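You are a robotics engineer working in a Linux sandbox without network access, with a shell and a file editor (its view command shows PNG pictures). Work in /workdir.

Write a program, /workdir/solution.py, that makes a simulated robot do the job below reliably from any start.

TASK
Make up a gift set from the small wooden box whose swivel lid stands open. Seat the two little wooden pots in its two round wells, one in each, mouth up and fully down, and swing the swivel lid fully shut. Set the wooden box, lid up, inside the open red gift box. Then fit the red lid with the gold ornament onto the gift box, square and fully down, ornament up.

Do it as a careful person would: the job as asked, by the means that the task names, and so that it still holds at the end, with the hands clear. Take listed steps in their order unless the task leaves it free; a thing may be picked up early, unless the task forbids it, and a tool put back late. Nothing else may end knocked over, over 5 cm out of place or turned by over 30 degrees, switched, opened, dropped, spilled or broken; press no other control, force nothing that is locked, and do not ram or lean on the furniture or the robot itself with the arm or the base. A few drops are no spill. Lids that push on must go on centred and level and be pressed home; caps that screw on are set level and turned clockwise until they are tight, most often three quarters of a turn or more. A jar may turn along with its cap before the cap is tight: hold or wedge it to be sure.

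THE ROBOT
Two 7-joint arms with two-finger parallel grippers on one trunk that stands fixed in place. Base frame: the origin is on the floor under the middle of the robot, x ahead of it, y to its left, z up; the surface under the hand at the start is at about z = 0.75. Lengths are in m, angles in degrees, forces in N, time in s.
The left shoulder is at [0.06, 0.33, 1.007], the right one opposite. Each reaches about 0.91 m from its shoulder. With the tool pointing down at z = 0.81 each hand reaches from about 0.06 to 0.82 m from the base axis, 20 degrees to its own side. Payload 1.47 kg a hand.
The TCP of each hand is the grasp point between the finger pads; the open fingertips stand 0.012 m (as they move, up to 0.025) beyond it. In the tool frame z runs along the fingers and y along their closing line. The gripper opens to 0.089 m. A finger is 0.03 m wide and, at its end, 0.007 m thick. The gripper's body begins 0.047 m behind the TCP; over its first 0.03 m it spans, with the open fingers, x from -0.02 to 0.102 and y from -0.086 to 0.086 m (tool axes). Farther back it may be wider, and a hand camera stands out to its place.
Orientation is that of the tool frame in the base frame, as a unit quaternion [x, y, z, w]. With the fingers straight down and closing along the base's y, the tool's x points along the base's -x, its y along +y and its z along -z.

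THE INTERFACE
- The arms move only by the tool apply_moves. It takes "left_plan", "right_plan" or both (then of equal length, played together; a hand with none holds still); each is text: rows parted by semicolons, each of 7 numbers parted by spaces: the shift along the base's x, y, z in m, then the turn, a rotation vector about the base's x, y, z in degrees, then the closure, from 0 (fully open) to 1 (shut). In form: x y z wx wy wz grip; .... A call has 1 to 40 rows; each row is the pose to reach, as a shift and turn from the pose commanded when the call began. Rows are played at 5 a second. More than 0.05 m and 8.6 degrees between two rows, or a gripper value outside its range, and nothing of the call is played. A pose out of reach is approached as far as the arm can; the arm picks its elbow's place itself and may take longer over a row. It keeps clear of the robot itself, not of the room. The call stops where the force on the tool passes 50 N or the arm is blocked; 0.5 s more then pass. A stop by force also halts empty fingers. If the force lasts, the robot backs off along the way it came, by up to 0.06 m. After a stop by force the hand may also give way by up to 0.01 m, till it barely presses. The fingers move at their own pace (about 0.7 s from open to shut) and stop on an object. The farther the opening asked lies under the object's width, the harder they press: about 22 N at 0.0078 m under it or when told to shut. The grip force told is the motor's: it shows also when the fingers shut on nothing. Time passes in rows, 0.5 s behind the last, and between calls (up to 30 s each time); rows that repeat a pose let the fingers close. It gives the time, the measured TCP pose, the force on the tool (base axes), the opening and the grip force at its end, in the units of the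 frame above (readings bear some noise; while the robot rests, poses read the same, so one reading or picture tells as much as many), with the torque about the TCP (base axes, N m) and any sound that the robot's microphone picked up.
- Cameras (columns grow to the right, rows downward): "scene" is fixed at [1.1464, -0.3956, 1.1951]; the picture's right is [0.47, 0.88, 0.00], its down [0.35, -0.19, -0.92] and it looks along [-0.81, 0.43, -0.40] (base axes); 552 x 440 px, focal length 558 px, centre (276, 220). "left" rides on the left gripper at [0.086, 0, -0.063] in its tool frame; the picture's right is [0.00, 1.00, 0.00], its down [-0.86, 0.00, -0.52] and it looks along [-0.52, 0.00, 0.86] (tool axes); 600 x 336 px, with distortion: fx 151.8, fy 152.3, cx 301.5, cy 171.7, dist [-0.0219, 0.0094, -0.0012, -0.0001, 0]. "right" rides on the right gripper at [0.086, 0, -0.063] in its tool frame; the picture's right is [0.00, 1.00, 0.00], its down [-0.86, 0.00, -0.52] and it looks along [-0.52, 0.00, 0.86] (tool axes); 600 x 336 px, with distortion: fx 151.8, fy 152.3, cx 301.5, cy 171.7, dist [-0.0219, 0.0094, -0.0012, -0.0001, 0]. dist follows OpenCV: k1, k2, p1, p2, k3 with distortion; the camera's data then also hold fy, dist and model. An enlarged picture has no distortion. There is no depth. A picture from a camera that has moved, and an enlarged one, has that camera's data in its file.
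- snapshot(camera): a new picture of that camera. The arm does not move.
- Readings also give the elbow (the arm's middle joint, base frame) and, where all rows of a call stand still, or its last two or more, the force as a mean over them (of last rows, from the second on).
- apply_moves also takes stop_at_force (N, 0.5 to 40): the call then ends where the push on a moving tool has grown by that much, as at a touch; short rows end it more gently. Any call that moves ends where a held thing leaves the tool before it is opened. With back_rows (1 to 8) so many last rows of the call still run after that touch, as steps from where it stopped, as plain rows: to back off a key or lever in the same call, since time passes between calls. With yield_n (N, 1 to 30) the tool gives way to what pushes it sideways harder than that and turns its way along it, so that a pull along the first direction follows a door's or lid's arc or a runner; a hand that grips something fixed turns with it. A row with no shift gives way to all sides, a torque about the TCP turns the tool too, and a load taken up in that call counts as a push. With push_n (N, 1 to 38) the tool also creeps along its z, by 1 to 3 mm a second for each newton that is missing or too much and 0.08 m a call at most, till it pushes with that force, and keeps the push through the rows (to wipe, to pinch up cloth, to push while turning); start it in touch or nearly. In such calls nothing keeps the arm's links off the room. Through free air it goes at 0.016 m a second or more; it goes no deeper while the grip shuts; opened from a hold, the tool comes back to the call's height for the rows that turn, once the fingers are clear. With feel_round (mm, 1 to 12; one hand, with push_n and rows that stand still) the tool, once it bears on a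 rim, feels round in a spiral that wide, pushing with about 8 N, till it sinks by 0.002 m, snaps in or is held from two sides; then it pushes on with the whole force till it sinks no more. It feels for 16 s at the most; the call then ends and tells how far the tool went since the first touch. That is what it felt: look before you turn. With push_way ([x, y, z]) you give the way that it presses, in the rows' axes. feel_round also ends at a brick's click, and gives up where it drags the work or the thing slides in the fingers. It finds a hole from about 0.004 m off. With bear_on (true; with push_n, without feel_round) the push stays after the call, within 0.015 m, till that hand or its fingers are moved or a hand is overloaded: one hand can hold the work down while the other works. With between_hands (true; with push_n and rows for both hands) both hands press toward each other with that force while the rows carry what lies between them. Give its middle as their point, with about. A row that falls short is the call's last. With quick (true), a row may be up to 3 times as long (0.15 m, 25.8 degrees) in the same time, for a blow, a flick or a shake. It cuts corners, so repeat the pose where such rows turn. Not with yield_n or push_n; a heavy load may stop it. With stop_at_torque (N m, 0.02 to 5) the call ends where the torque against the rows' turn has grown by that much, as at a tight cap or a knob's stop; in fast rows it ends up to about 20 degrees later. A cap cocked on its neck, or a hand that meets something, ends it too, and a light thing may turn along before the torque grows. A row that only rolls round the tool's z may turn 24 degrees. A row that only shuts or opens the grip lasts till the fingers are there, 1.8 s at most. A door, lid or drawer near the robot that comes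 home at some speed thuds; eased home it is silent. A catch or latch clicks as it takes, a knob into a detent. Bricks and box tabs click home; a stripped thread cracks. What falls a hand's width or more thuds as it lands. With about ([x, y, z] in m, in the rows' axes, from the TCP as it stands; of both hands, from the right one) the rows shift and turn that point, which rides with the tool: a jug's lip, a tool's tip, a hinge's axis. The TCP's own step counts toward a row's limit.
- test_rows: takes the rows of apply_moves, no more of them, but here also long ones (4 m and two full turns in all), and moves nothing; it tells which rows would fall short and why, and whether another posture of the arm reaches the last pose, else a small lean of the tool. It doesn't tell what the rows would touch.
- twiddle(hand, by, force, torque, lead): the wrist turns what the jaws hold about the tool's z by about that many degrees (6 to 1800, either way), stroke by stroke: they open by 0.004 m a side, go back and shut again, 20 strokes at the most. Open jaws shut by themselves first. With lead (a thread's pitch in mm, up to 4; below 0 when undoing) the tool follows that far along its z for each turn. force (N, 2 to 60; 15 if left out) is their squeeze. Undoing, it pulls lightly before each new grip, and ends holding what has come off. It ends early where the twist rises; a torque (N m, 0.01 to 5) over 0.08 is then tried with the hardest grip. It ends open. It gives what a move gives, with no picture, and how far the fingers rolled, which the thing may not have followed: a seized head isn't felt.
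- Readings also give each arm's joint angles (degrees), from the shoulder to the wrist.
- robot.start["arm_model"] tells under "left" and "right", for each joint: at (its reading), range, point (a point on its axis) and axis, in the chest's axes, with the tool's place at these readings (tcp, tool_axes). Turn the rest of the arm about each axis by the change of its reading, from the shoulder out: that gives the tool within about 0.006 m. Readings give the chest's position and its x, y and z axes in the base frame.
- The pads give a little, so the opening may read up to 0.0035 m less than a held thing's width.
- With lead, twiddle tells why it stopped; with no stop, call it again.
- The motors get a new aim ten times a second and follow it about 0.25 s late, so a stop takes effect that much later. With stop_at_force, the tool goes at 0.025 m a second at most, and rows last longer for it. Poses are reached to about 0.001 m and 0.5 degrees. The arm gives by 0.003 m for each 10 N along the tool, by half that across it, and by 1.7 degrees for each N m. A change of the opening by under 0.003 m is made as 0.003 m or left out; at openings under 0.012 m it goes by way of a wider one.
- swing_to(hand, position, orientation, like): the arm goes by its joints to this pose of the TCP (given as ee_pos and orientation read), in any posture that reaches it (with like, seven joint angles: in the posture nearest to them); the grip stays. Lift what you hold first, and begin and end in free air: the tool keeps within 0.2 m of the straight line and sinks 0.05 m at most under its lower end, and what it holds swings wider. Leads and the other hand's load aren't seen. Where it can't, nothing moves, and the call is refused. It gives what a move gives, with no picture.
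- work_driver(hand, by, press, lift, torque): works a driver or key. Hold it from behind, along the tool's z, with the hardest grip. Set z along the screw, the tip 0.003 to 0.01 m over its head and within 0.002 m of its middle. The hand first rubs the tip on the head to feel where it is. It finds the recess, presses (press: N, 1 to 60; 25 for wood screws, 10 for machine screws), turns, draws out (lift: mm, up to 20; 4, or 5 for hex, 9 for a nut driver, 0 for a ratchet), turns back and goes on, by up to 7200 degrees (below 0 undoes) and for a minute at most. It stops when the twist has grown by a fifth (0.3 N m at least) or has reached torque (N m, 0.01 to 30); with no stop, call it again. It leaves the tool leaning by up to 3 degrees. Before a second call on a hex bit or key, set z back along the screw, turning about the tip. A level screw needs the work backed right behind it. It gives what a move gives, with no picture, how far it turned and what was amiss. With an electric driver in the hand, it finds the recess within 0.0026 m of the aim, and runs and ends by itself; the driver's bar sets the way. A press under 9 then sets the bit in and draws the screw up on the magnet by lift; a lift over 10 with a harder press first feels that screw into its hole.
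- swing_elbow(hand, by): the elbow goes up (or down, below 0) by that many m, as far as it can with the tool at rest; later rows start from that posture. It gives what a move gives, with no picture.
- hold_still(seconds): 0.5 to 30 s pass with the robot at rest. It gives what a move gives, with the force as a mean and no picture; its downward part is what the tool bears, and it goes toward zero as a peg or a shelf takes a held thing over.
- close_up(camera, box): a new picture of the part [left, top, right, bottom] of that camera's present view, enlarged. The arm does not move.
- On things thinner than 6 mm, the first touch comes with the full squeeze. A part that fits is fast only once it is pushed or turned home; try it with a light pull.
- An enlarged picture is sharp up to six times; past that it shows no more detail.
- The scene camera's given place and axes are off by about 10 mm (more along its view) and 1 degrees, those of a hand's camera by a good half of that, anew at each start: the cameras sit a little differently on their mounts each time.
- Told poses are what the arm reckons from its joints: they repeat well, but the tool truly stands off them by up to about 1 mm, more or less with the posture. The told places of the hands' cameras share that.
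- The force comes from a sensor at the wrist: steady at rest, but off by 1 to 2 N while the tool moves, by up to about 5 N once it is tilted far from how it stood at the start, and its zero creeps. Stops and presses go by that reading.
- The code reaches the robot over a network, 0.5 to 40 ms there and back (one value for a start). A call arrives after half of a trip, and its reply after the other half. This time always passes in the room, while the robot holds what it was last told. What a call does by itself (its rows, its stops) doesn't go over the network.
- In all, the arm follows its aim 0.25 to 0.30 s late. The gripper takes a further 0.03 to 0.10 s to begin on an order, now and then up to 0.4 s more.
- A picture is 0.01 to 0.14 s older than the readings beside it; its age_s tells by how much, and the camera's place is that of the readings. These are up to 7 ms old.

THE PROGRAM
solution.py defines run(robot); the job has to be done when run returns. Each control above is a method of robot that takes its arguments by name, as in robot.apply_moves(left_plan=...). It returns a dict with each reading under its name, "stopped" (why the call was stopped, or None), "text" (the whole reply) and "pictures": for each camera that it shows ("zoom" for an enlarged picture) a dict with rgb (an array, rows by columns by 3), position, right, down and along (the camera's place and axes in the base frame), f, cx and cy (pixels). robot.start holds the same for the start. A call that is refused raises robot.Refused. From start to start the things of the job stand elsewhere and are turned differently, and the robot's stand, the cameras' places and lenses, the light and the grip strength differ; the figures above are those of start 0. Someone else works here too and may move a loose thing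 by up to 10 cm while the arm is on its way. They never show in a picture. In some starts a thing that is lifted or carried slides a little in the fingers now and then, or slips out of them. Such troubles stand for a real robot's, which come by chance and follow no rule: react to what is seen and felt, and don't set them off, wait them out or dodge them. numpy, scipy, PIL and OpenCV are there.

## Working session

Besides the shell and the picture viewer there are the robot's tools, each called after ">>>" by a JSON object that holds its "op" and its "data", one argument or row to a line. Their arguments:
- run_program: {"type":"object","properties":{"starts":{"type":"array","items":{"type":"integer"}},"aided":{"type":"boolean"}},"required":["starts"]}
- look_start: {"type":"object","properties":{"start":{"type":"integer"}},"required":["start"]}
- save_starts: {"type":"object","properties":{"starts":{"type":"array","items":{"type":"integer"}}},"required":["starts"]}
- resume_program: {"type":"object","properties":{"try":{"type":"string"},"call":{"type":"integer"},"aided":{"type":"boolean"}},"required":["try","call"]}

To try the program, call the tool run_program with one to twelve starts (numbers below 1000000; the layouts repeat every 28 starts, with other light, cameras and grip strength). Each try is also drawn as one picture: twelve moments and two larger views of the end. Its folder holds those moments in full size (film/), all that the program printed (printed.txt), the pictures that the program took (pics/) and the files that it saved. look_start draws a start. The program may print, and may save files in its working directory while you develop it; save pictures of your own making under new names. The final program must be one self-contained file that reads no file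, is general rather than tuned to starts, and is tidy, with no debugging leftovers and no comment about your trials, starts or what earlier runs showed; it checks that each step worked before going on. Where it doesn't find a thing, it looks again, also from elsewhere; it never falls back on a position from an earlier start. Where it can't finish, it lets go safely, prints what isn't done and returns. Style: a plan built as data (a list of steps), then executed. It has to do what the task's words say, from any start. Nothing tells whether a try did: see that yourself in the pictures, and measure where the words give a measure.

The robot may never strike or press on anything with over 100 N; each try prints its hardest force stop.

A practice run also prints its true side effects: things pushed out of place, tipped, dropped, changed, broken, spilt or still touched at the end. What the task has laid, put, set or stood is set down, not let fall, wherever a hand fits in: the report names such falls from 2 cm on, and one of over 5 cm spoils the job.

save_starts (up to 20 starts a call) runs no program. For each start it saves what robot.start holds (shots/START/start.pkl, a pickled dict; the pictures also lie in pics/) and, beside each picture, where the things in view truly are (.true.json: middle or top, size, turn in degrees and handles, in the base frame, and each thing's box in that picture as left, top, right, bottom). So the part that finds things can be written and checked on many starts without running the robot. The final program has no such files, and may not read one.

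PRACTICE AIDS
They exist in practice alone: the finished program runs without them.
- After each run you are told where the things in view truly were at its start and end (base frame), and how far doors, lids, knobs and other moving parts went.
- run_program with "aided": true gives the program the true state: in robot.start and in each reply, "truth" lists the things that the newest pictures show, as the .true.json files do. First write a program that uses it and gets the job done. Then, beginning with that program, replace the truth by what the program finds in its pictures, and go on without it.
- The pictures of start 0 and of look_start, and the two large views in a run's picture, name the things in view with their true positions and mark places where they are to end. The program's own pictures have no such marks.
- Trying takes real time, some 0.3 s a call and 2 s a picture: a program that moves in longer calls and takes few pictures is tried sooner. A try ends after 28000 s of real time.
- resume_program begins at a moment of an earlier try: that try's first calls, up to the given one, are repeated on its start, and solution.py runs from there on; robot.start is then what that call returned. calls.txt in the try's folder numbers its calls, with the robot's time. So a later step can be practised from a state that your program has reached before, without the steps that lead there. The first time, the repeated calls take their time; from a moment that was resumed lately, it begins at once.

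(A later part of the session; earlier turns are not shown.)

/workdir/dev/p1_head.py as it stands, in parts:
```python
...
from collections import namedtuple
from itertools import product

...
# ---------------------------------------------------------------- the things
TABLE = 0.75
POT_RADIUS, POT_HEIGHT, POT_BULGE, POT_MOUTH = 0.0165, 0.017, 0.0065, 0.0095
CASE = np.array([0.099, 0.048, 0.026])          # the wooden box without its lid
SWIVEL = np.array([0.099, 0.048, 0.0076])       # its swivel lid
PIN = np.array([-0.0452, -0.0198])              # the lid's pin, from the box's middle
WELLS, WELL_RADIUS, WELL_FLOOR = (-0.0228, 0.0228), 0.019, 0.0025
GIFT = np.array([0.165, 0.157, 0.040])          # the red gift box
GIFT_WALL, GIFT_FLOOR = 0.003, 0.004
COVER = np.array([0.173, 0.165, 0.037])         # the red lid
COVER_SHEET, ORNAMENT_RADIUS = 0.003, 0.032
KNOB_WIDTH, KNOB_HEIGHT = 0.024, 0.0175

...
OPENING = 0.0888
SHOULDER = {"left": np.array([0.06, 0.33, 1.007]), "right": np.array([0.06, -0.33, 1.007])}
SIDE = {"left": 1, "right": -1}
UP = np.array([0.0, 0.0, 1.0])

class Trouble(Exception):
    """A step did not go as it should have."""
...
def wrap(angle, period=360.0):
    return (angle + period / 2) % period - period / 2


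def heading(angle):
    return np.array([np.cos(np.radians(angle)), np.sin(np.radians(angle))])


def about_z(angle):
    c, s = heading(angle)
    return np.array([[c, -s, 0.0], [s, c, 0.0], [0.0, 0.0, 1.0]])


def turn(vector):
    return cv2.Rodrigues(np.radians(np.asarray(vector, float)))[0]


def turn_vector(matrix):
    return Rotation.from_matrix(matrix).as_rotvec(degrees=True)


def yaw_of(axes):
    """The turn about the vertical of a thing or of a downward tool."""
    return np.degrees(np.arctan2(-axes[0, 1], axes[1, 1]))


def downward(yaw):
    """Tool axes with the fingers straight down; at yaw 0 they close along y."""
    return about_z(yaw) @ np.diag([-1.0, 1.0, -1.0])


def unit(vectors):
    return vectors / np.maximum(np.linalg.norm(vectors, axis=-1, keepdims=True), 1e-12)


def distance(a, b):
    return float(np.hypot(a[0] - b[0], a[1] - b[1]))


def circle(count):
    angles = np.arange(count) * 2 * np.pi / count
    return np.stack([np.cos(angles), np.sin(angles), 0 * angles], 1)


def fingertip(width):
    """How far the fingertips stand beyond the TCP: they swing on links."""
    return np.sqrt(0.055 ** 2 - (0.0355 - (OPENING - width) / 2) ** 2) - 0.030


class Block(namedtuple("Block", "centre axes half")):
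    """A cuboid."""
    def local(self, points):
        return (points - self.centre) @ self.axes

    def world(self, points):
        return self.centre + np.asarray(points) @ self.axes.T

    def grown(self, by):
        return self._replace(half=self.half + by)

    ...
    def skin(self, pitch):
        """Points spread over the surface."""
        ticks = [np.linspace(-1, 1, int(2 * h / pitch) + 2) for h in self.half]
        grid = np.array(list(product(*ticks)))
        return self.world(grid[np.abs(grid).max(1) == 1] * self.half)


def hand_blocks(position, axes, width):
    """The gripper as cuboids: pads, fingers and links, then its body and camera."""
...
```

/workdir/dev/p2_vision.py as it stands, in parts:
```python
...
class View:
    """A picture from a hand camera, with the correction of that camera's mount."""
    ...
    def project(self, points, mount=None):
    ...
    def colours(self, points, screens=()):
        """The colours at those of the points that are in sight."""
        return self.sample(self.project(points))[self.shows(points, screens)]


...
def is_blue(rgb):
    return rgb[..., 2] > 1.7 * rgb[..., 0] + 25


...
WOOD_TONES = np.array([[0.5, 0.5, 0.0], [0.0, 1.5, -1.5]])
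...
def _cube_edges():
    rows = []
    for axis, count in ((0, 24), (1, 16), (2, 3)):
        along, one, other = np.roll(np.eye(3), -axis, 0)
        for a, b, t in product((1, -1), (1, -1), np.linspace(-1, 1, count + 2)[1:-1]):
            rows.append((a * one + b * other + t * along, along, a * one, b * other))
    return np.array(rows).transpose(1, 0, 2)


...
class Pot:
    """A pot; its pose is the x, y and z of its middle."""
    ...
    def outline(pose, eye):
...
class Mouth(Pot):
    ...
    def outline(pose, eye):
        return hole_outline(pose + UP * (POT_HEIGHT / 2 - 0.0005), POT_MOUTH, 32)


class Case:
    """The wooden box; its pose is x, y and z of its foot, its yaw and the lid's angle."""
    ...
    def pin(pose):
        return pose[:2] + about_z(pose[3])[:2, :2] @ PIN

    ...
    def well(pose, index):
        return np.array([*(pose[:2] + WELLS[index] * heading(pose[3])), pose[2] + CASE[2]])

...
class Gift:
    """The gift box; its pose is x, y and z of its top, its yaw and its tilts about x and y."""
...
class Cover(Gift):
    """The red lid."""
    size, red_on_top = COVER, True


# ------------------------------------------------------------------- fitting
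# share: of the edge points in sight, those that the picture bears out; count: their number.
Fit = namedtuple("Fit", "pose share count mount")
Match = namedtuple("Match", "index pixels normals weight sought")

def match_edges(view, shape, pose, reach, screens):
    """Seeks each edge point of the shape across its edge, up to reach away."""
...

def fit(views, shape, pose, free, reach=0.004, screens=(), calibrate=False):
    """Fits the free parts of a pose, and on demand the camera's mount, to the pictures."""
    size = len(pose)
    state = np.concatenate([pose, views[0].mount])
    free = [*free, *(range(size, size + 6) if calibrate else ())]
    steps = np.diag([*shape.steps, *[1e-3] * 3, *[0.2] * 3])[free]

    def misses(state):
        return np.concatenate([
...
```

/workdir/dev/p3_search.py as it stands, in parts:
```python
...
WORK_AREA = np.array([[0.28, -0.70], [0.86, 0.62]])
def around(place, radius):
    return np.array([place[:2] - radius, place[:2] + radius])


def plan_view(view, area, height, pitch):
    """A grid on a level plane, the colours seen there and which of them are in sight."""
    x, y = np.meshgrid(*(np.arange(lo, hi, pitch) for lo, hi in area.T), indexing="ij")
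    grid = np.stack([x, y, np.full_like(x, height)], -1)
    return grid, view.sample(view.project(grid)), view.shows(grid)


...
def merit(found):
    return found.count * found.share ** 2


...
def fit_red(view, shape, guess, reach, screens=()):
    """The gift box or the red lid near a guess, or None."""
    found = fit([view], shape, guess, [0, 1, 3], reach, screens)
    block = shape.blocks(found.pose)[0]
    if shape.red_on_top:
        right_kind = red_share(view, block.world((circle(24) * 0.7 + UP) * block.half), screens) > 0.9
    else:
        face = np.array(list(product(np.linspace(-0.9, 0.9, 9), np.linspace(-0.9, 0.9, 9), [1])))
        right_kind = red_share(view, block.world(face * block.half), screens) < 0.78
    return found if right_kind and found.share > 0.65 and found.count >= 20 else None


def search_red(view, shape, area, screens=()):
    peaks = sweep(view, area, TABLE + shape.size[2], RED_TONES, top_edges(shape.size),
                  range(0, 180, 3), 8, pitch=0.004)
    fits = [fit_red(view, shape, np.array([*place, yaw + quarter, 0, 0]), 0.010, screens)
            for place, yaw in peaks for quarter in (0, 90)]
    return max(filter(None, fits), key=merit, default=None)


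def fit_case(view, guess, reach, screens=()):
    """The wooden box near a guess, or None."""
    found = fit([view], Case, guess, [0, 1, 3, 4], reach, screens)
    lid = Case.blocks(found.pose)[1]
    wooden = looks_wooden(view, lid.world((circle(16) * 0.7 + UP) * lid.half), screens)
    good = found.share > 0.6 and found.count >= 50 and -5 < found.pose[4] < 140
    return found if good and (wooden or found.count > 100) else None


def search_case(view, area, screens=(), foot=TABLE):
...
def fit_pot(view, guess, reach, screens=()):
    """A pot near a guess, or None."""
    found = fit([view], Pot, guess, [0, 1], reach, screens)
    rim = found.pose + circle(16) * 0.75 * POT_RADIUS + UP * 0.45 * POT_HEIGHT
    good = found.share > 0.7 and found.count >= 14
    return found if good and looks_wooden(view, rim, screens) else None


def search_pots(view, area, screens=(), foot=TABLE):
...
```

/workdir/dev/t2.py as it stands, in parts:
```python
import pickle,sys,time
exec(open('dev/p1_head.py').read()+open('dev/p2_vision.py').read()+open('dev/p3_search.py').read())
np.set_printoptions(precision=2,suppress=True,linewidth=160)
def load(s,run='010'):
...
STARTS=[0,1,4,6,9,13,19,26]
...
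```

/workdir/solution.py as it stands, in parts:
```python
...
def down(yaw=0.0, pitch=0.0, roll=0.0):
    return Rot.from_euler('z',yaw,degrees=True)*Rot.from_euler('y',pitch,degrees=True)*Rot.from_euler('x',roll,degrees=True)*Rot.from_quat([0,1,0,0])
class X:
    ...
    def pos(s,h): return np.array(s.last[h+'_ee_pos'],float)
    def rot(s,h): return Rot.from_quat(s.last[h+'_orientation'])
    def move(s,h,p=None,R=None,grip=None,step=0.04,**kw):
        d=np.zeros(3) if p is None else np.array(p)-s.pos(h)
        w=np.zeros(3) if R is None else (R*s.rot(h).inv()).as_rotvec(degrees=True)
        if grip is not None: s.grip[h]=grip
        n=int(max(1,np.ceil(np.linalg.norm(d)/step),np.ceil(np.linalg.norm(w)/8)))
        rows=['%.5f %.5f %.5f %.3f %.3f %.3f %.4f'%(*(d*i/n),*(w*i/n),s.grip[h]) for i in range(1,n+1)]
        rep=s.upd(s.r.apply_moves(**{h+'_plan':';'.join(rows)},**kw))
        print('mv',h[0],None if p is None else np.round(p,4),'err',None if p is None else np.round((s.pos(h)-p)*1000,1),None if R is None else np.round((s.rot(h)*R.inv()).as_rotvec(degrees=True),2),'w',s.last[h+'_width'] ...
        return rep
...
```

View /workdir/dev/m.png

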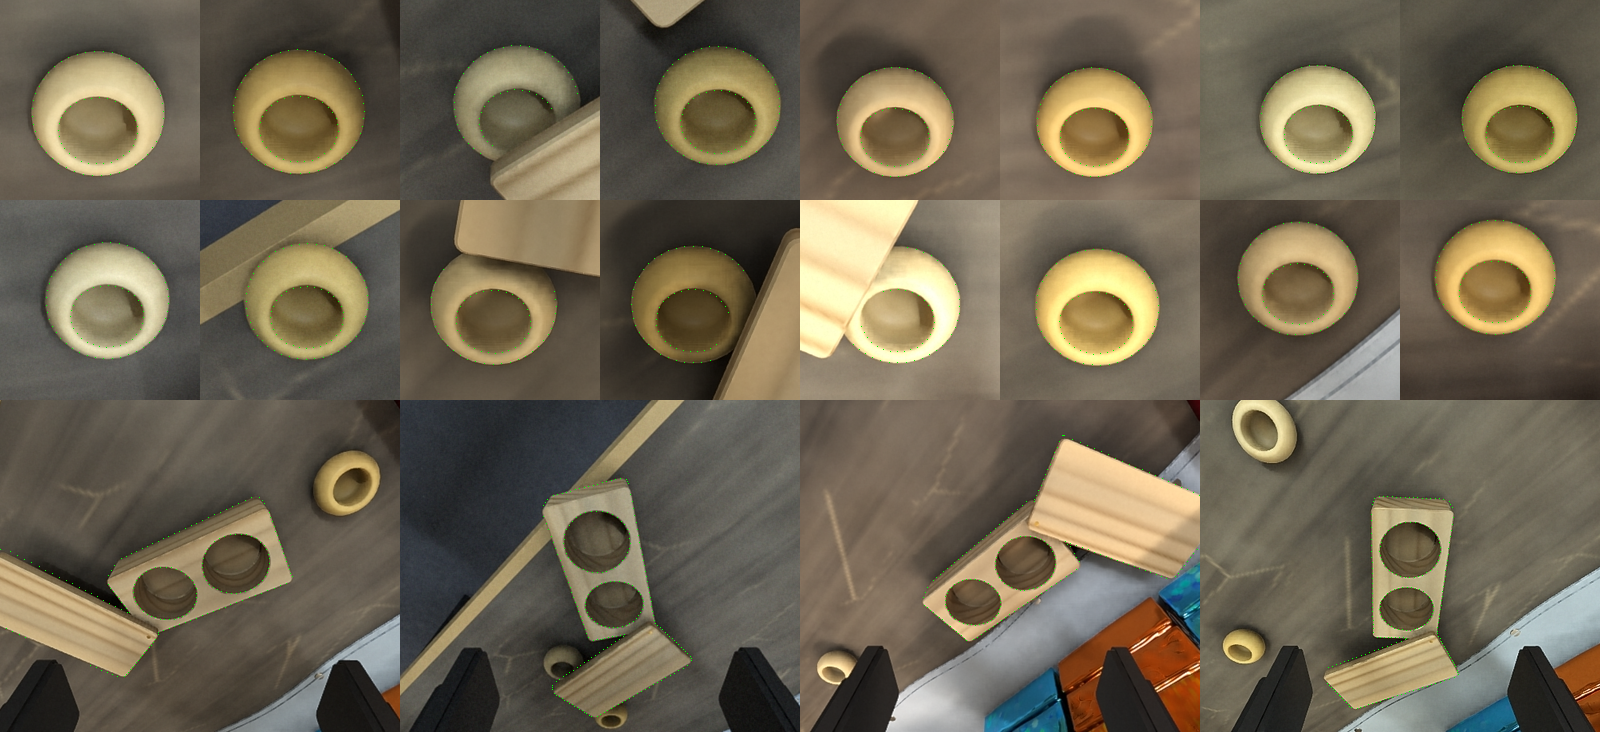

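```bash
cd /workdir; cat > dev/t5.py <<'E'
import sys; sys.path.insert(0,'dev')
import t2; from t2 import *
from scipy.optimize import least_squares
M=pickle.load(open('dev/mounts.pkl','rb'))
def run(shape,tags,posef,free,setp,p0,names,reach=0.003):
    items=[]
    for s in STARTS:
        D,T=load(s)
        for t,h,p,sc in D:
            if t in tags:
                v=View(p,M[s,h],sc); q=posef(T,v); f=fit([v],shape,q,free,0.005)
                if f.share>0.6: items.append([v,f.pose])
    p=np.array(p0,float); n=len(free)
    for it in range(3):
        setp(p); ms=[match_edges(v,shape,q,reach/(it+1),()) for v,q in items]
        def pose(x,i):
            q=items[i][1].copy(); q[free]+=x[len(p)+n*i:][:n]*shape.steps[free]; return q
        def res(x):
            setp(x[:len(p)]); out=[(x[:len(p)]-p0)*0.05]
            for i,((v,_),m) in enumerate(zip(items,ms)):
                out.append(((v.project(shape.outline(pose(x,i),v.eye).points[m.index])-m.pixels)*m.normals).sum(1)*np.sqrt(m.weight))
            return np.concatenate(out)
        o=least_squares(res,np.r_[p,np.zeros(n*len(items))],loss='soft_l1',f_scale=0.3,max_nfev=25); p=o.x[:len(p)]
        for i,q in enumerate([pose(o.x,i) for i in range(len(items))]): items[i][1]=q
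    print(len(items),dict(zip(names.split(),p.round(2).tolist())),np.median(np.abs(o.fun)))
def setc(p):
    t2.CASE[:2]=p[:2]/1e3; t2.SWIVEL[:]=p[2:5]/1e3; t2.PIN[:]=p[5:7]/1e3; t2.WELLS=(-p[7]/1e3,p[7]/1e3); t2.WELL_RADIUS=p[8]/1e3
run(Case,('box','near'),lambda T,v:np.array([*T['filled wooden box'][0]['centre'][:2],0.75,T['filled wooden box'][0]['yaw'],120]),[0,1,3],setc,[99,48,99,48,7.6,-45.2,-19.8,22.8,19],'cl cw sl sw sh px py well r')
def setl(p): t2.COVER[:2]=p[:2]/1e3
for z in (0.786,0.787,0.788): run(Cover,('lid',),lambda T,v:np.array([*T['red gift box lid'][0]['centre'][:2],z,T['red gift box lid'][0]['yaw'],0,0]),[0,1,3],setl,[173,165],'l w')
def setp(p): t2.POT_RADIUS,t2.POT_BULGE=p/1e3
pp=lambda T,v:min([np.array([*t['centre'][:2],0.7585]) for t in T['wooden pot']],key=lambda q:np.linalg.norm(v.project(q)-(300,166)))
run(Pot,('pot',),pp,[0,1],setp,[16.5,6.5],'r b')
def setm(p): t2.POT_MOUTH=p[0]/1e3
run(Mouth,('pot',),pp,[0,1],setm,[9.5],'m')
E
python3 dev/t2.py >/dev/null; python3 dev/t5.py; python3 - <<'E'
import json,numpy as np
R=[]
for s in range(28):
    T={t['name']:t for t in json.load(open(f'/workdir/shots/{s}/pics/000_scene.true.json'))['things'][::-1] if 'centre' in t}
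    b=T['filled wooden box']; l=T['swivel lid']
    def loc(d,a): a=np.radians(a); return [d[0]*np.cos(a)+d[1]*np.sin(a),-d[0]*np.sin(a)+d[1]*np.cos(a)]
    R.append(loc(np.subtract(l['pivot'],b['centre']),b['yaw'])+loc(np.subtract(l['centre'],l['pivot']),b['yaw']+120))
print(np.mean(R,0)*1e3)
E
```

```text
16 {'cl': 99.04, 'cw': 47.85, 'sl': 99.3, 'sw': 48.22, 'sh': 6.53, 'px': -45.05, 'py': -19.38, 'well': 22.85, 'r': 19.03} 0.11340590041259312
0 {'l': 173.0, 'w': 165.0} 0.0
0 {'l': 173.0, 'w': 165.0} 0.0
7 {'l': 173.34, 'w': 165.39} 0.09245210562161427
16 {'r': 16.66, 'b': 7.69} 0.12070425590786021
16 {'m': 9.72} 0.15556107534615407
[-44.77857519 -19.19921067  44.8243731   19.21667339]
```

```bash
cd /workdir; python3 - <<'E'
s=open('dev/p1_head.py').read()
s=s.replace("0.0165, 0.017, 0.0065, 0.0095","0.0166, 0.017, 0.0077, 0.0097").replace("[0.099, 0.048, 0.0076])   ","[0.099, 0.048, 0.0067])   ").replace("[-0.0452, -0.0198]","[-0.0450, -0.0193]")
s=s.replace("[0.173, 0.165, 0.037])  ","[0.173, 0.165, 0.0383]) ").replace("COVER_SHEET, ORNAMENT_RADIUS = 0.003, 0.032\nKNOB_WIDTH, KNOB_HEIGHT = 0.024, 0.0175","COVER_SHEET, KNOB_WIDTH, KNOB_HEIGHT = 0.004, 0.024, 0.016")
s=s.replace("TABLE = 0.75\n","TABLE = 0.75\nSTOCK_HEIGHT = 0.17                             # parcels and bins at the back of the table\n")
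s=s.replace('''UP = np.array''','''ARM_LENGTH, WRIST_BACK, WRIST_UP = 0.645, 0.076, 0.247
UP = np.array''')
s=s.replace("from itertools import","from functools import lru_cache\nfrom itertools import")
s=s.replace("""        grid = np.array(list(product(*ticks)))
""","""        grid = np.stack(np.meshgrid(*ticks), -1).reshape(-1, 3)
""")
s+='''@lru_cache(maxsize=None)
def hand_skin(width):
    """Points on the gripper, in its tool frame."""
    blocks = hand_blocks(np.zeros(3), np.eye(3), width)
    return np.vstack([block.skin(0.008 if i < 4 else 0.03) for i, block in enumerate(blocks)])


def hand_points(position, yaw, width):
    return position + hand_skin(width) @ downward(yaw).T


def skin(blocks, pitch=0.012):
    return np.vstack([block.skin(pitch) for block in blocks])


def clearance(points, blocks):
    return min(block.gap(points).min() for block in blocks)


'''
open('dev/p1_head.py','w').write(s)
s=open('dev/p2_vision.py').read()
s=s.replace("((0, 24), (1, 16), (2, 3))","((0, 36), (1, 24), (2, 4))")
s=s.replace('''    size, red_on_top = COVER, True
''','''    size, red_on_top = COVER, True


class ShutCase(Gift):
    """The wooden box with its lid shut, as one cuboid."""
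    size, tones = CASE + UP * SWIVEL[2], WOOD_TONES
''')
open('dev/p2_vision.py','w').write(s)
s=open('dev/p3_search.py').read()
s=s.replace("found.share > 0.65 and found.count >= 20","found.share > 0.6 and found.count >= 26").replace("found.count >= 50","found.count >= 60").replace("found.count > 100","found.count > 130")
s+='''def mouth_up(view, pot, reach, screens=()):
    """Where a pot near this pose shows its mouth, or None."""
    found = fit([view], Mouth, pot, [0, 1], reach, screens)
    top = found.pose + UP * POT_HEIGHT / 2
    inside, rim = (view.colours(top + circle(24) * POT_MOUTH * k, screens) for k in (0.75, 1.2))
    good = (found.share > 0.7 and min(len(inside), len(rim)) > 4
            and np.median(inside.sum(1)) < 0.9 * np.median(rim.sum(1)))
    return found.pose if good else None


def is_seated(view, case, index):
    """Whether a pot stands mouth up on the floor of this well."""
    seat = Case.well(case, index) + UP * (WELL_FLOOR + POT_HEIGHT / 2 - CASE[2])
    for nudge in [np.zeros(3), *0.002 * circle(4)]:
        pot = mouth_up(view, seat + nudge, 0.003)
        if pot is not None and distance(pot, seat) < WELL_RADIUS - POT_RADIUS + 0.0015:
            return True
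    return False


def table_limits(views):
    """The x of the table's pale front edge and of the foot of the stacked parcels."""
    area, pitch = np.array([[0.28, -0.45], [0.95, 0.25]]), 0.002
    plans = [plan_view(view, area, TABLE, pitch) for view in views]
    rgb, shown = (np.concatenate([plan[i] for plan in plans], 1) for i in (1, 2))
    x = plans[0][0][:, 0, 0]
    tone = rgb @ WOOD_TONES.sum(0)
    rise = np.clip(tone[3:] - tone[:-3], 0, 80) * shown[3:] * shown[:-3]
    blue = (is_blue(rgb) & shown).sum(1) > 0.04 / pitch
    front = x[1 + rise[x[3:] < 0.6].sum(1).argmax()]
    return front, x[blue & (x > front + 0.2)].min(initial=WORK_AREA[1, 0]) - 0.004


'''
open('dev/p3_search.py','w').write(s)
E
cat > dev/p4_arm.py <<'E'
# ------------------------------------------------------------------ the arms
# What a hand holds: its name, its width between the pads, its cuboids in the tool frame.
Load = namedtuple("Load", "name width blocks")


class Arm:
    """One arm with its gripper and camera."""

    def __init__(self, robot, name):
        self.robot, self.name, self.side = robot, name, SIDE[name]
        self.mount, self.calibrated = np.zeros(6), False
        self.opening, self.load, self.parked = OPENING, None, False
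        self.read(robot.start)
        self.aim, self.aim_axes = self.position, self.axes

    def read(self, reply):
        self.position = np.array(reply[self.name + "_ee_pos"])
        self.axes = Rotation.from_quat(reply[self.name + "_orientation"]).as_matrix()
        self.width = reply[self.name + "_width"]
        self.joints = reply[self.name + "_joint angles"]

    @property
    def yaw(self):
        return yaw_of(self.aim_axes)

    def bearing(self, place):
        way = place[:2] - SHOULDER[self.name][:2]
        return np.degrees(np.arctan2(way[1], way[0]))

    def wrist(self, place, yaw):
        """The last joint's angle from 0 to 360, with the elbow up and the fingers down."""
        return (self.side * (yaw - self.bearing(place))) % 360

    def spare_reach(self, place):
        rise = place[2] + WRIST_UP - SHOULDER[self.name][2]
        return (np.sqrt(ARM_LENGTH ** 2 - rise ** 2) + WRIST_BACK
                - distance(place, SHOULDER[self.name]))

    def reaches(self, place, yaw):
        return self.spare_reach(place) > 0 and 20 <= self.wrist(place, yaw) <= 340

    def play(self, poses, **options):
        """Plays tool poses as rows; tells whether they all ran without a stop."""
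        self.parked = False
        for first in range(0, len(poses), 20):
            part = poses[first:first + 20]
            rows = [[*(position - self.aim), *turn_vector(axes @ self.aim_axes.T),
                     1 - self.opening / OPENING] for position, axes in part]
            plan = "; ".join(" ".join(f"{value:.5f}" for value in row) for row in rows)
            reply = self.robot.apply_moves(**{self.name + "_plan": plan}, **options)
            self.read(reply)
            # The arm scatters round its commanded pose, which is tracked by averaging.
            miss, twist = self.position - part[-1][0], turn_vector(self.axes @ part[-1][1].T)
            short = np.linalg.norm(miss) > 0.004 or np.linalg.norm(twist) > 2
            gain = 1.0 if short or reply["stopped"] else 0.3
            self.aim, self.aim_axes = part[-1][0] + gain * miss, turn(gain * twist) @ part[-1][1]
            self.check_load(settle=bool(reply["stopped"]))
            if reply["stopped"]:
                return False
            if short:
                raise Trouble(f"the {self.name} hand fell short of its aim")
        return True

    def check_load(self, settle):
        if self.load and settle:
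            self.read(self.robot.hold_still(seconds=0.5))
        if self.load and self.width < self.load.width - 0.005:
            name, self.load = self.load.name, None
            raise Trouble(f"the {name} slipped out of the fingers")

    def line(self, position, axes, step):
        shift = position - self.aim
        twist = np.zeros(3) if axes is None else turn_vector(axes @ self.aim_axes.T)
        count = int(max(np.linalg.norm(shift) / step, np.linalg.norm(twist) / 6)) + 1
        return [(self.aim + t * shift, turn(t * twist) @ self.aim_axes)
                for t in np.arange(1, count + 1) / count]

    def follow(self, poses):
        if not self.play(poses):
            raise Trouble(f"the {self.name} hand was stopped on its way")

    def move(self, position, axes=None, step=0.02):
        self.follow(self.line(position, axes, step))

    def feel(self, position, axes=None, step=0.004, force=4):
        """Moves gently towards a pose; tells whether a touch ended the move."""
        return not self.play(self.line(position, axes, step), stop_at_force=force)

    def at_height(self, height):
        return np.array([*self.aim[:2], height])

    def rise(self, height):
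        if self.aim[2] < height - 0.003:
            self.move(self.at_height(height), step=0.012 if self.load else 0.02)

    def set_opening(self, opening):
        self.opening = opening
        self.play([(self.aim, self.aim_axes)] * 2)

    def grip(self, name, width, blocks):
        self.set_opening(width - 0.010)
        if abs(self.width - width) > 0.003:
            self.set_opening(min(max(self.width, width) + 0.010, OPENING))
            raise Trouble(f"the fingers did not close on the {name}")
        self.hold(name, width, blocks)

    def hold(self, name, width, blocks):
        """Notes how a thing sits in the hand."""
        self.load = Load(name, width, [
            Block((b.centre - self.position) @ self.axes, self.axes.T @ b.axes, b.half)
            for b in blocks])

    def held(self):
        return [Block(self.position + self.axes @ b.centre, self.axes @ b.axes, b.half)
                for b in (self.load.blocks if self.load else [])]

    def pose_for(self, block):
        """The tool pose that brings the first cuboid of the load onto this one."""
        axes = block.axes @ self.load.blocks[0].axes.T
        return block.centre - axes @ self.load.blocks[0].centre, axes

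    def release(self, by=0.010):
        width, self.load = self.load.width, None
        self.set_opening(width + by)

    def swing(self, place, wrist):
        """Goes by the joints to a high place, or as near as it reaches, with the elbow up."""
        place, bearing = np.array(place), self.bearing(place)
        place[:2] += heading(bearing) * min(self.spare_reach(place) - 0.03, 0)
        axes = downward(bearing + self.side * wrist)
        self.parked = False
        self.read(self.robot.swing_to(
            hand=self.name, position=place.tolist(),
            orientation=Rotation.from_matrix(axes).as_quat().tolist(),
            like=[float(-self.side * bearing), 15, 0, 100, 0, 60, float(wrist - 180)]))
        self.aim, self.aim_axes = self.position, self.axes

    def park(self):
        if not self.parked:
            self.rise(HIGH)
            self.swing((0.33, 0.52 * self.side, 1.02), 60)
            self.parked = True

    def view(self, picture):
        fingers = hand_blocks(self.position, self.axes, self.width)[:6]
        margin = 0.0015 if self.calibrated else 0.006
        return View(picture, self.mount, [block.grown(margin) for block in fingers])

    def snapshot(self):
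        return self.view(self.robot.snapshot(camera=self.name)["pictures"][self.name])

    def close_up(self, blocks, margin):
        """An enlarged picture that takes in these cuboids."""
        lens = dict(self.robot.start["pictures"][self.name])
        began = Rotation.from_quat(self.robot.start[self.name + "_orientation"]).as_matrix()
        lens["position"] = lens["position"] - self.robot.start[self.name + "_ee_pos"]
        for key in ("position", "right", "down", "along"):
            lens[key] = self.axes @ began.T @ lens[key]
        pixels = View(lens, self.mount).project(
            skin([block.grown(margin) for block in blocks], 1.0) - self.position)
        size = np.array(lens["rgb"].shape[1::-1])
        low = np.clip(pixels.min(0), 0, size - 60)
        high = np.clip(pixels.max(0), low + 60, size)
        reply = self.robot.close_up(camera=self.name, box=[int(v) for v in (*low, *high)])
        return self.view(reply["pictures"]["zoom"])


E
cat > dev/p5_bench.py <<'E'
# ----------------------------------------------------------------- the bench
# Heights of the TCP at which the hand, or the hand with the red lid, clears the things,
# and at which it may swing by its joints.
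CRUISE, COVER_CRUISE, HIGH = TABLE + 0.095, TABLE + 0.122, TABLE + 0.17


def above(place, height):
    return np.array([place[0], place[1], height])


class Bench:
    """The two arms and what has been seen of the table."""

    def __init__(self, robot):
        self.robot = robot
        self.left, self.right = Arm(robot, "left"), Arm(robot, "right")
        self.front, self.back = WORK_AREA[:, 0]
        self.gift = self.cover = self.case = None
        self.pots, self.seated = [], set()

    def take_arm(self, name):
        """The arm of that name, with the other one out of its way."""
        arm, other = (self.left, self.right)[::SIDE[name]]
        other.park()
        return arm

    def gift_walls(self):
        gift = Gift.blocks(self.gift)[0]
        walls = []
        for axis, side in product((0, 1), (1, -1)):
            inset = np.eye(3)[axis] * (gift.half[axis] - GIFT_WALL / 2)
            walls.append(Block(gift.world(side * inset), gift.axes, gift.half - inset))
        return walls

    def obstacles(self, *without):
        """The cuboids of the stock and of each thing whose pose is not among those given."""
        blocks = [Block(np.array([self.back + 0.3, 0, TABLE]), np.eye(3),
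                        np.array([0.3, 2.0, STOCK_HEIGHT]))]
        things = [(Gift, self.gift), (Cover, self.cover), (Case, self.case)]
        for shape, pose in things + [(Pot, pot) for pot in self.pots]:
            if pose is not None and not any(pose is other for other in without):
                blocks += self.gift_walls() if shape is Gift else shape.blocks(pose)
        return blocks

    def screens(self, arm, *without):
        return [block.grown(0.002) for block in self.obstacles(*without)[1:] + arm.held()]

    def in_gift(self, place):
        return Gift.blocks(self.gift)[0].gap(above(place, TABLE + GIFT[2] / 2)) < 0

    def travel(self, arm, position, yaw, opening=None):
        """Goes over the things to a pose, within the wrist's range and clear of the stock."""
        arm.rise(min(position[2], COVER_CRUISE))
        arm.opening = arm.opening if opening is None else opening
        start, start_yaw = arm.aim, arm.yaw
        roll = arm.wrist(position, yaw) - (arm.joints[6] + 180)
        expected = arm.bearing(position) - arm.bearing(start) + arm.side * roll
        spin = expected + wrap(yaw - start_yaw - expected)
        lean = turn_vector(arm.aim_axes @ downward(start_yaw).T)
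        body = np.vstack([hand_skin(arm.opening), *(
            block.skin(0.05) for block in (arm.load.blocks if arm.load else []))])

        def pose(t):
            return (start + t * (position - start),
                    turn((1 - t) * lean) @ downward(start_yaw + t * spin))

        def extent(place, axes):
            points = place + body @ axes.T
            return (points[:, 0] - np.maximum(points[:, 2] - TABLE - STOCK_HEIGHT, 0)).max()

        limit = max(self.back - 0.012, extent(*pose(0)), extent(*pose(1)))
        count = int(max(np.linalg.norm(position - start) / 0.03, abs(spin) / 7.5,
                        np.linalg.norm(lean) / 2)) + 1
        poses = [pose(t) for t in np.arange(1, count + 1) / count]
        arm.follow([(place - (max(extent(place, axes) - limit, 0), 0, 0), axes)
                    for place, axes in poses])

    def lookouts(self, arm):
        """Places and wrist angles to look at the table from, in rounds."""
        rows = {"right": (0.06, -0.18, -0.42), "left": (0.06, 0.32)}[arm.name]
        near = max(self.front, 0.37)
        for x, z, yaw, shift in ((0.11, 0.97, 0, 0), (0.22, 0.93, 100, 0.07), (0.06, 0.92, 60, -0.07)):
            places = [np.array([near + x, y + shift, z]) for y in rows]
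            yield [(place, np.clip(wrap(arm.wrist(place, arm.side * yaw)), 20, 180))
                   for place in places]

    def overviews(self, arm):
        """Yields a growing list of wide pictures, each time with some from new places."""
        views = []
        for lookouts in self.lookouts(arm):
            arm.rise(HIGH)
            for place, wrist in lookouts:
                arm.swing(place, wrist)
                views.append(arm.snapshot())
            yield views

    def look(self, arm, shape, pose, view=None):
        """Measures a box or the red lid anew, seeking it nearby if it has been moved."""
        screens = self.screens(arm, pose)
        view = view or arm.close_up(shape.blocks(pose), 0.015)
        if shape is Case:
            found = (fit_case(view, pose, 0.007, screens)
                     or search_case(arm.snapshot(), around(pose, 0.22), screens, pose[2]))
        else:
            found = (fit_red(view, shape, pose, 0.010, screens)
                     or search_red(arm.snapshot(), shape, around(pose, 0.25), screens))
        if not found:
            raise Trouble(f"the {NAMES[shape]} is not where it was")
        return found.pose

    def look_at_pot(self, arm, pot):
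        """Measures a loose pot anew, seeking it nearby if it has been moved."""
        screens = self.screens(arm, pot)
        self.pots = [other for other in self.pots if other is not pot]
        view = arm.close_up(Pot.blocks(pot), 0.02)
        found = fit_pot(view, pot, 0.007, screens)
        if found and mouth_up(view, found.pose, 0.002, screens) is None:
            raise Trouble("a pot does not stand mouth up")
        finds = [found] if found else search_pots(arm.snapshot(), around(pot, 0.14), screens,
                                                  pot[2] - POT_HEIGHT / 2)
        if not finds:
            raise Trouble("a pot is not where it was")
        self.pots.insert(0, finds[0].pose)
        return self.pots[0]


NAMES = {Pot: "pot", Case: "wooden box", Gift: "gift box", Cover: "red lid"}


def best_of(views, search):
    """The pose of the best find in several pictures; one seen from nearby counts more."""
    finds = [(view, search(view)) for view in views]
    rated = [(merit(found) / np.linalg.norm(found.pose[:3] - view.eye), found.pose)
             for view, found in finds if found]
    return max(rated, key=lambda pair: pair[0], default=(0, None))[1]


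# ------------------------------------------------------------------ planning
# A way to do something: the TCP's places, its yaw, and the least clearance from other things.
Way = namedtuple("Way", "places yaw room")
POT_OPENING, CASE_OPENING, KNOB_OPENING = 0.046, 0.062, 0.042
LEAST_ROOM, AMPLE_ROOM = 0.003, 0.012


def best_way(arm, options, opening, obstacles, near_wrist=None):
    """Among (places, yaw, cost) options, the roomy one that turns the wrist least, or None."""
    near_wrist = arm.joints[6] + 180 if near_wrist is None else near_wrist
    ranked = sorted(((cost + abs(arm.wrist(places[0], yaw) - near_wrist) / 360, i)
                     for i, (places, yaw, cost) in enumerate(options)
                     if all(arm.reaches(above(place, CRUISE), yaw) for place in places)))
    best, lowest = None, np.inf
    for cost, i in ranked:
        if cost >= lowest:
            break
        places, yaw, _ = options[i]
        points = np.vstack([hand_points(place, yaw, opening) for place in places[::2] + places[-1:]])
        room = clearance(points, obstacles)
        cost += 2 * max(1 - room / AMPLE_ROOM, 0)
        if room > LEAST_ROOM and cost < lowest:
            best, lowest = Way(places, yaw, room), cost
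    return best


def way_to_pot(arm, pot, obstacles, near_wrist=None):
    """A grip low on a pot that can then be lifted straight up."""
    if clearance(pot + UP * 0.022 + POT_RADIUS * circle(16), obstacles) < LEAST_ROOM:
        return None
    place = pot + UP * (0.0035 - POT_HEIGHT / 2 + fingertip(2 * POT_RADIUS))
    return best_way(arm, [([place], yaw, 0) for yaw in range(0, 360, 10)],
                    POT_OPENING, obstacles, near_wrist)


def way_to_well(arm, case, index, obstacles):
    """The fingers just over the box's top on either side of a well."""
    place = Case.well(case, index) + UP * (0.001 + fingertip(2 * POT_RADIUS))
    options = [([place], case[3] + twist, abs(wrap(twist, 180)) / 300) for twist in range(0, 360, 10)]
    return best_way(arm, options, 0.040, obstacles + Case.blocks(case)[1:])


def way_to_case(arm, case, obstacles, near_wrist=None):
    """A grip across the wooden box, near its middle."""
    height = case[2] + 0.009 + fingertip(CASE[1])
    options = [([above(case[:2] + along * heading(case[3]), height)], case[3] + half, 30 * abs(along))
               for along, half in product((0, -0.01, 0.01, 0.02), (0, 180))]
    lid = Case.blocks(case)[1:] if case[4] > 5 else []
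    return best_way(arm, options, CASE_OPENING, obstacles + lid, near_wrist)


def way_to_shut(arm, case, obstacles):
    """The arc on which the shut fingers push the swivel lid home by its long edge."""
    angles = np.linspace(case[4], 0, int(abs(case[4]) / 6) + 2)
    swept = [Case.blocks(np.array([*case[:4], angle]))[1] for angle in angles]
    if clearance(skin(swept), obstacles) < LEAST_ROOM:
        return None
    stations = [(case[4], 0.007), *((angle, 0) for angle in angles), (0, -0.003)]
    height, options = case[2] + CASE[2] - 0.003 + fingertip(0), []
    for lever, yaw in product((0.078, 0.066, 0.054), range(0, 360, 15)):
        places = []
        for angle, gap in stations:
            finger = np.abs(heading(case[3] + angle - yaw)) @ (0.007, 0.015)
            arm_of_lever = (lever, SWIVEL[1] / 2 - PIN[1] + finger + gap, 0)
            places.append(above(Case.pin(case), height) + about_z(case[3] + angle) @ arm_of_lever)
        options.append((places, yaw, 30 * (0.078 - lever) + abs(wrap(yaw - case[3], 180)) / 400))
    return best_way(arm, options, 0.0, obstacles)


def is_workable(bench, arm, case, room):
    """Whether all that is left to do with the wooden box can be done where it stands."""
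    others, fixed = bench.obstacles(bench.case), bench.obstacles(bench.case, *bench.pots)

    def ways():
        for pot in bench.pots:
            yield way_to_pot(arm, pot, fixed[:1] + Case.blocks(case))
        for index in {0, 1} - bench.seated:
            yield way_to_well(arm, case, index, others)
        yield way_to_case(arm, np.array([*case[:4], 0]), fixed)
        yield way_to_shut(arm, case, fixed)

    return all(way and way.room > room for way in ways())


def free_places(bench, shape, pose, twists=(0,)):
    """Yields poses on the table with room all round for a thing, the nearest first."""
    obstacles = bench.obstacles(pose) + Gift.blocks(bench.gift)
    ticks = np.arange(-0.30, 0.301, 0.02)
    shifts = sorted(product(ticks, ticks, twists), key=lambda s: np.hypot(*s[:2]) + abs(s[2]) / 1500)
    for dx, dy, twist in shifts:
        spot = pose + np.array([dx, dy, 0, twist, 0, 0])[:len(pose)]
        blocks = shape.blocks(spot)
        on_table = (skin(blocks[:1], 1.0)[:, 0].min() > bench.front + 0.01
                    and -0.55 < spot[1] < max(pose[1], 0.3) + 0.001)
        if on_table and clearance(skin(blocks), obstacles) > AMPLE_ROOM:
            yield spot


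E
cat > dev/p6_task.py <<'E'
# ------------------------------------------------------------------ handling
def approach(bench, arm, plan, look, opening, height=CRUISE):
    """Hovers over the start of a way, looking and planning anew until its thing stays put."""
    way = plan()
    for _ in range(4):
        if not way:
            raise Trouble("the hand has no room there")
        bench.travel(arm, above(way.places[0], height), way.yaw, opening)
        look()
        way = plan()
        if way and distance(way.places[0], arm.aim) < 0.012 and abs(wrap(way.yaw - arm.yaw)) < 16:
            return way
    raise Trouble("the thing does not stay put")


def descend(arm, way):
    if distance(way.places[0], arm.aim) > 0.002 or abs(wrap(way.yaw - arm.yaw)) > 2:
        arm.move(above(way.places[0], arm.aim[2]), downward(way.yaw))
    if arm.feel(way.places[0], downward(way.yaw)) and arm.position[2] > way.places[0][2] + 0.002:
        raise Trouble("the fingers met something on their way down")


def stand_load(arm, position, axes):
    """Lowers what is held from above a pose until it stands, and lets go."""
    arm.move(above(position, arm.aim[2]), axes)
    if not arm.feel(position + UP * 0.008):
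        arm.feel(position - UP * 0.006, step=0.0015, force=3)
    if arm.position[2] > position[2] + 0.014:
        raise Trouble(f"the {arm.load.name} met something on its way down")
    arm.release()
    arm.rise(CRUISE)


def pick_pot(bench, arm, near_wrist):
    def plan():
        return way_to_pot(arm, bench.pots[0], bench.obstacles(bench.pots[0]), near_wrist)

    if not plan():
        bench.pots.reverse()
    way = approach(bench, arm, plan, lambda: bench.look_at_pot(arm, bench.pots[0]), POT_OPENING)
    descend(arm, way)
    arm.grip(NAMES[Pot], 2 * POT_RADIUS, Pot.blocks(bench.pots[0]))
    bench.pots.pop(0)
    arm.rise(CRUISE)


def look_at_case(bench, arm):
    bench.case = bench.look(arm, Case, bench.case)


def pick_case(bench, arm, near_wrist=None):
    way = approach(bench, arm,
                   lambda: way_to_case(arm, bench.case, bench.obstacles(bench.case), near_wrist),
                   lambda: look_at_case(bench, arm), CASE_OPENING)
    descend(arm, way)
    arm.grip(NAMES[Case], CASE[1], Case.blocks(bench.case))
    arm.rise(CRUISE)


def sight_pot_and_well(bench, arm):
    """Measures, in one picture, the wooden box and how the pot sits in the fingers."""
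    view = arm.close_up(Case.blocks(bench.case)[:1] + arm.held(), 0.008)
    expected = arm.held()[0].centre
    guesses = [expected + arm.axes @ (x, 0, z) for x, z in product((0, -0.006, 0.006), (0, 0.005))]
    pot = max((fit([view], Pot, guess, [0, 1, 2]) for guess in guesses), key=merit)
    if pot.share < 0.5:
        raise Trouble("the pot is not to be made out between the fingers")
    arm.hold(NAMES[Pot], 2 * POT_RADIUS, Pot.blocks(pot.pose))
    bench.case = bench.look(arm, Case, bench.case, view)


def put_aside(bench, arm):
    """Stands whatever the hand holds on a free place of the table."""
    held = arm.held()[0]
    level = [*held.centre[:2], TABLE, yaw_of(held.axes)]
    if arm.load.name == NAMES[Pot]:
        shape, pose = Pot, above(held.centre, TABLE + POT_HEIGHT / 2)
    elif arm.load.name == NAMES[Case]:
        shape, pose = Case, np.array([*level, bench.case[4]])
        bench.case = pose
    else:
        shape, pose = Cover, np.array([*level, 0, 0]) + np.eye(6)[2] * COVER[2]
        bench.cover = pose
    height = COVER_CRUISE if shape is Cover else CRUISE
    for spot in free_places(bench, shape, pose):
        block = shape.blocks(spot)[0]._replace(axes=about_z(level[3]))
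        position, axes = arm.pose_for(block)
        if arm.reaches(above(position, height), yaw_of(axes)):
            bench.travel(arm, above(position, height), yaw_of(axes))
            return stand_load(arm, position, axes)
    raise Trouble(f"there is no free place for the {arm.load.name}")


# --------------------------------------------------------------------- steps
def calibrate(bench, arm):
    """Finds how the camera sits on the hand from views of the gift box from several sides."""
    if bench.gift is None:
        for views in bench.overviews(arm):
            bench.gift = best_of(views, lambda view: search_red(view, Gift, WORK_AREA))
            if bench.gift is not None:
                break
        else:
            raise Trouble("the gift box is nowhere to be seen")
        bench.front, bench.back = table_limits(views)
    arm.rise(HIGH)
    arm.set_opening(OPENING)
    views = []
    for dx, dy, height, wrist in ((-0.03, 0.07, 0.19, 200), (-0.07, 0.0, 0.17, 145),
                                  (0.0, 0.05, 0.20, 85), (0.02, -0.04, 0.18, 60),
                                  (-0.03, 0.0, 0.15, 25)):
        arm.swing(above(bench.gift[:2] + (dx, dy * arm.side), TABLE + height), wrist)
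        views.append(arm.close_up(Gift.blocks(bench.gift), 0.03))
    found = fit(views, Gift, bench.gift, [0, 1, 3], 0.024, calibrate=True)
    if found.share < 0.8:
        bench.gift = None
        raise Trouble("the views of the gift box do not agree")
    bench.gift, arm.mount, arm.calibrated = found.pose, found.mount, True


def find_wooden_things(bench, arm):
    """Looks over the table for the boxes and the pots that are still loose."""
    for views in bench.overviews(arm):
        bench.front, bench.back = table_limits(views)
        bench.case, bench.pots = None, []
        bench.gift, bench.cover = (best_of(views, lambda view: search_red(view, shape, WORK_AREA))
                                   for shape in (Gift, Cover))
        if bench.gift is None:
            continue
        area = np.array([[bench.front - 0.09, -0.70], [bench.back + 0.03, 0.35]])
        bench.case = best_of(views, lambda view: search_case(view, area, bench.screens(arm)))
        if bench.case is None:
            continue
        finds = [(merit(found) / np.linalg.norm(found.pose - view.eye), found.pose)
                 for view in views for found in search_pots(view, area, bench.screens(arm))]
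        for _, pot in sorted(finds, key=lambda pair: -pair[0]):
            if (len(bench.pots) + len(bench.seated) < 2 and bench.front < pot[0] < bench.back
                    and all(distance(pot, other) > 1.5 * POT_RADIUS for other in bench.pots)):
                bench.pots.append(pot)
        if len(bench.pots) + len(bench.seated) < 2:
            inspect_wells(bench, arm)
        if len(bench.pots) + len(bench.seated) >= 2:
            return
    raise Trouble("the gift box, the wooden box or a pot is nowhere to be seen")


def inspect_wells(bench, arm):
    def plan():
        options = [([above(bench.case, CRUISE)], yaw, 0) for yaw in range(0, 360, 15)]
        return best_way(arm, options, CASE_OPENING, bench.obstacles())

    approach(bench, arm, plan, lambda: look_at_case(bench, arm), CASE_OPENING)
    note_seated(bench, arm)


def note_seated(bench, arm):
    view = arm.close_up(Case.blocks(bench.case)[:1], 0.012)
    bench.case = bench.look(arm, Case, bench.case, view)
    bench.seated = {index for index in (0, 1) if is_seated(view, bench.case, index)}


def make_room(bench, arm):
    """Stands the wooden box elsewhere if it or its lid is too close to something."""
    if is_workable(bench, arm, bench.case, LEAST_ROOM):
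        return
    pick_case(bench, arm, near_wrist=180)
    for spot in free_places(bench, Case, bench.case, (0, -30, 30, -60, 60)):
        position, axes = arm.pose_for(Case.blocks(spot)[0])
        option = ([position], yaw_of(axes), 0)
        if (best_way(arm, [option], CASE_OPENING, bench.obstacles(bench.case))
                and is_workable(bench, arm, spot, 0.006)):
            bench.travel(arm, above(position, CRUISE), yaw_of(axes))
            stand_load(arm, position, axes)
            bench.case = spot
            return look_at_case(bench, arm)
    raise Trouble("there is no free place for the wooden box")


def seat_pot(bench, arm, index):
    if index in bench.seated:
        return
    if not bench.pots:
        raise Trouble("no loose pot is known")
    make_room(bench, arm)

    def plan():
        return way_to_well(arm, bench.case, index, bench.obstacles(bench.case))

    way = plan()
    pick_pot(bench, arm, arm.wrist(way.places[0], way.yaw) if way else None)
    way = approach(bench, arm, plan, lambda: sight_pot_and_well(bench, arm), None)
    axes = downward(way.yaw)

    def over_well(gap):
        return above(Case.well(bench.case, index) - axes @ arm.load.blocks[0].centre,
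                     way.places[0][2] + gap)

    for _ in range(3):
        if arm.feel(over_well(0.012), axes):
            raise Trouble("the pot met something above its well")
        sight_pot_and_well(bench, arm)
        if distance(over_well(0), arm.aim) > 0.012:
            raise Trouble("the wooden box has been moved")
        if distance(over_well(0), arm.aim) < 0.002:
            break
    arm.feel(over_well(0), axes, step=0.002, force=3)
    if arm.position[2] > over_well(0.003)[2]:
        raise Trouble("the pot does not enter its well")
    arm.release(0.007)
    arm.rise(CRUISE)
    note_seated(bench, arm)
    if index not in bench.seated:
        raise Trouble("the pot does not stand mouth up in its well")


def shut_case(bench, arm):
    for _ in range(4):
        if abs(bench.case[4]) < 1.5:
            return
        make_room(bench, arm)
        way = approach(bench, arm, lambda: way_to_shut(arm, bench.case, bench.obstacles(bench.case)),
                       lambda: look_at_case(bench, arm), 0.0)
        descend(arm, way)
        arm.play([(place, downward(way.yaw)) for place in way.places[1:]], stop_at_force=6)
        arm.move(arm.aim + 0.005 * about_z(bench.case[3])[:, 1])
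        arm.rise(CRUISE)
        bench.case = np.array([*bench.case[:4], 0])
        approach(bench, arm, lambda: way_over(bench, arm, bench.case),
                 lambda: look_at_case(bench, arm), OPENING)
    raise Trouble("the swivel lid does not stay shut")


def way_over(bench, arm, pose):
    """A hover over a box, lined up with it if that can be."""
    options = [([above(pose, CRUISE)], pose[3] + twist, abs(wrap(twist, 180)) / 100)
               for twist in range(0, 360, 15)]
    return best_way(arm, options, OPENING, bench.obstacles())


def way_into_gift(bench, arm):
    """Where the held wooden box goes: square in the gift box, as near its middle as can be."""
    gift, walls, options = Gift.blocks(bench.gift)[0], bench.gift_walls(), []
    ticks = np.arange(-0.024, 0.025, 0.004)
    for dx, dy, twist in product(ticks, ticks, (0, 90, 180, 270)):
        centre = above(gift.world((dx, dy, 0)), TABLE + GIFT_FLOOR + CASE[2] / 2)
        body = Block(centre, about_z(bench.gift[3] + twist), CASE / 2)
        position, axes = arm.pose_for(body)
        if clearance(body.skin(1.0), walls) > 0.006:
            options.append(([position], yaw_of(axes), 20 * np.hypot(dx, dy)))
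    return best_way(arm, options, CASE[1] + 0.010, bench.obstacles(bench.case))


def pack_case(bench, arm):
    pick_case(bench, arm, near_wrist=140)

    def look():
        bench.gift = bench.look(arm, Gift, bench.gift)

    way = approach(bench, arm, lambda: way_into_gift(bench, arm), look, None)
    axes = downward(way.yaw)
    body = arm.load.blocks[0]
    centre, yaw = way.places[0] + axes @ body.centre, yaw_of(axes @ body.axes)
    stand_load(arm, way.places[0], axes)
    bench.case = np.array([*centre[:2], TABLE + GIFT_FLOOR, yaw, 0])
    arm.set_opening(OPENING)
    look_at_case(bench, arm)
    if not bench.in_gift(bench.case) or abs(bench.case[4]) > 3:
        raise Trouble("the wooden box does not stand shut in the gift box")


def find_red_things(bench, arm):
    for views in bench.overviews(arm):
        bench.gift, bench.cover = (best_of(views, lambda view: search_red(view, shape, WORK_AREA))
                                   for shape in (Gift, Cover))
        if bench.gift is not None and bench.cover is not None:
            return
    raise Trouble("the gift box or its lid is nowhere to be seen")


def pose_of(block):
    """The pose of a cuboid as the Gift and Cover shapes take it."""
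    yaw = yaw_of(block.axes)
    return np.array([*block.world(UP * block.half), yaw,
                     *turn_vector(block.axes @ about_z(-yaw))[:2]])


def cover_on_gift(bench, arm):
    """The held lid's cuboid when it is home, turned the nearer way round."""
    yaw = yaw_of(arm.held()[0].axes)
    top = above(bench.gift, TABLE + GIFT[2] + COVER_SHEET)
    return Cover.blocks(np.array([*top, yaw + wrap(bench.gift[3] - yaw, 180), 0, 0]))[0]


def fit_cover(bench, arm):
    final_yaw = 90 * arm.side + wrap(bench.gift[3] - 90 * arm.side, 90)

    def plan():
        place = above(bench.cover, bench.cover[2] + 0.002 + fingertip(KNOB_WIDTH))
        yaw = bench.cover[3] + final_yaw - bench.gift[3]
        options = [([place], yaw + twist, abs(wrap(twist, 180)) / 30)
                   for twist in range(0, 360, 15) if abs(wrap(twist, 180)) <= 30]
        return best_way(arm, options, KNOB_OPENING, bench.obstacles(bench.cover),
                        arm.wrist(bench.gift, final_yaw))

    def look():
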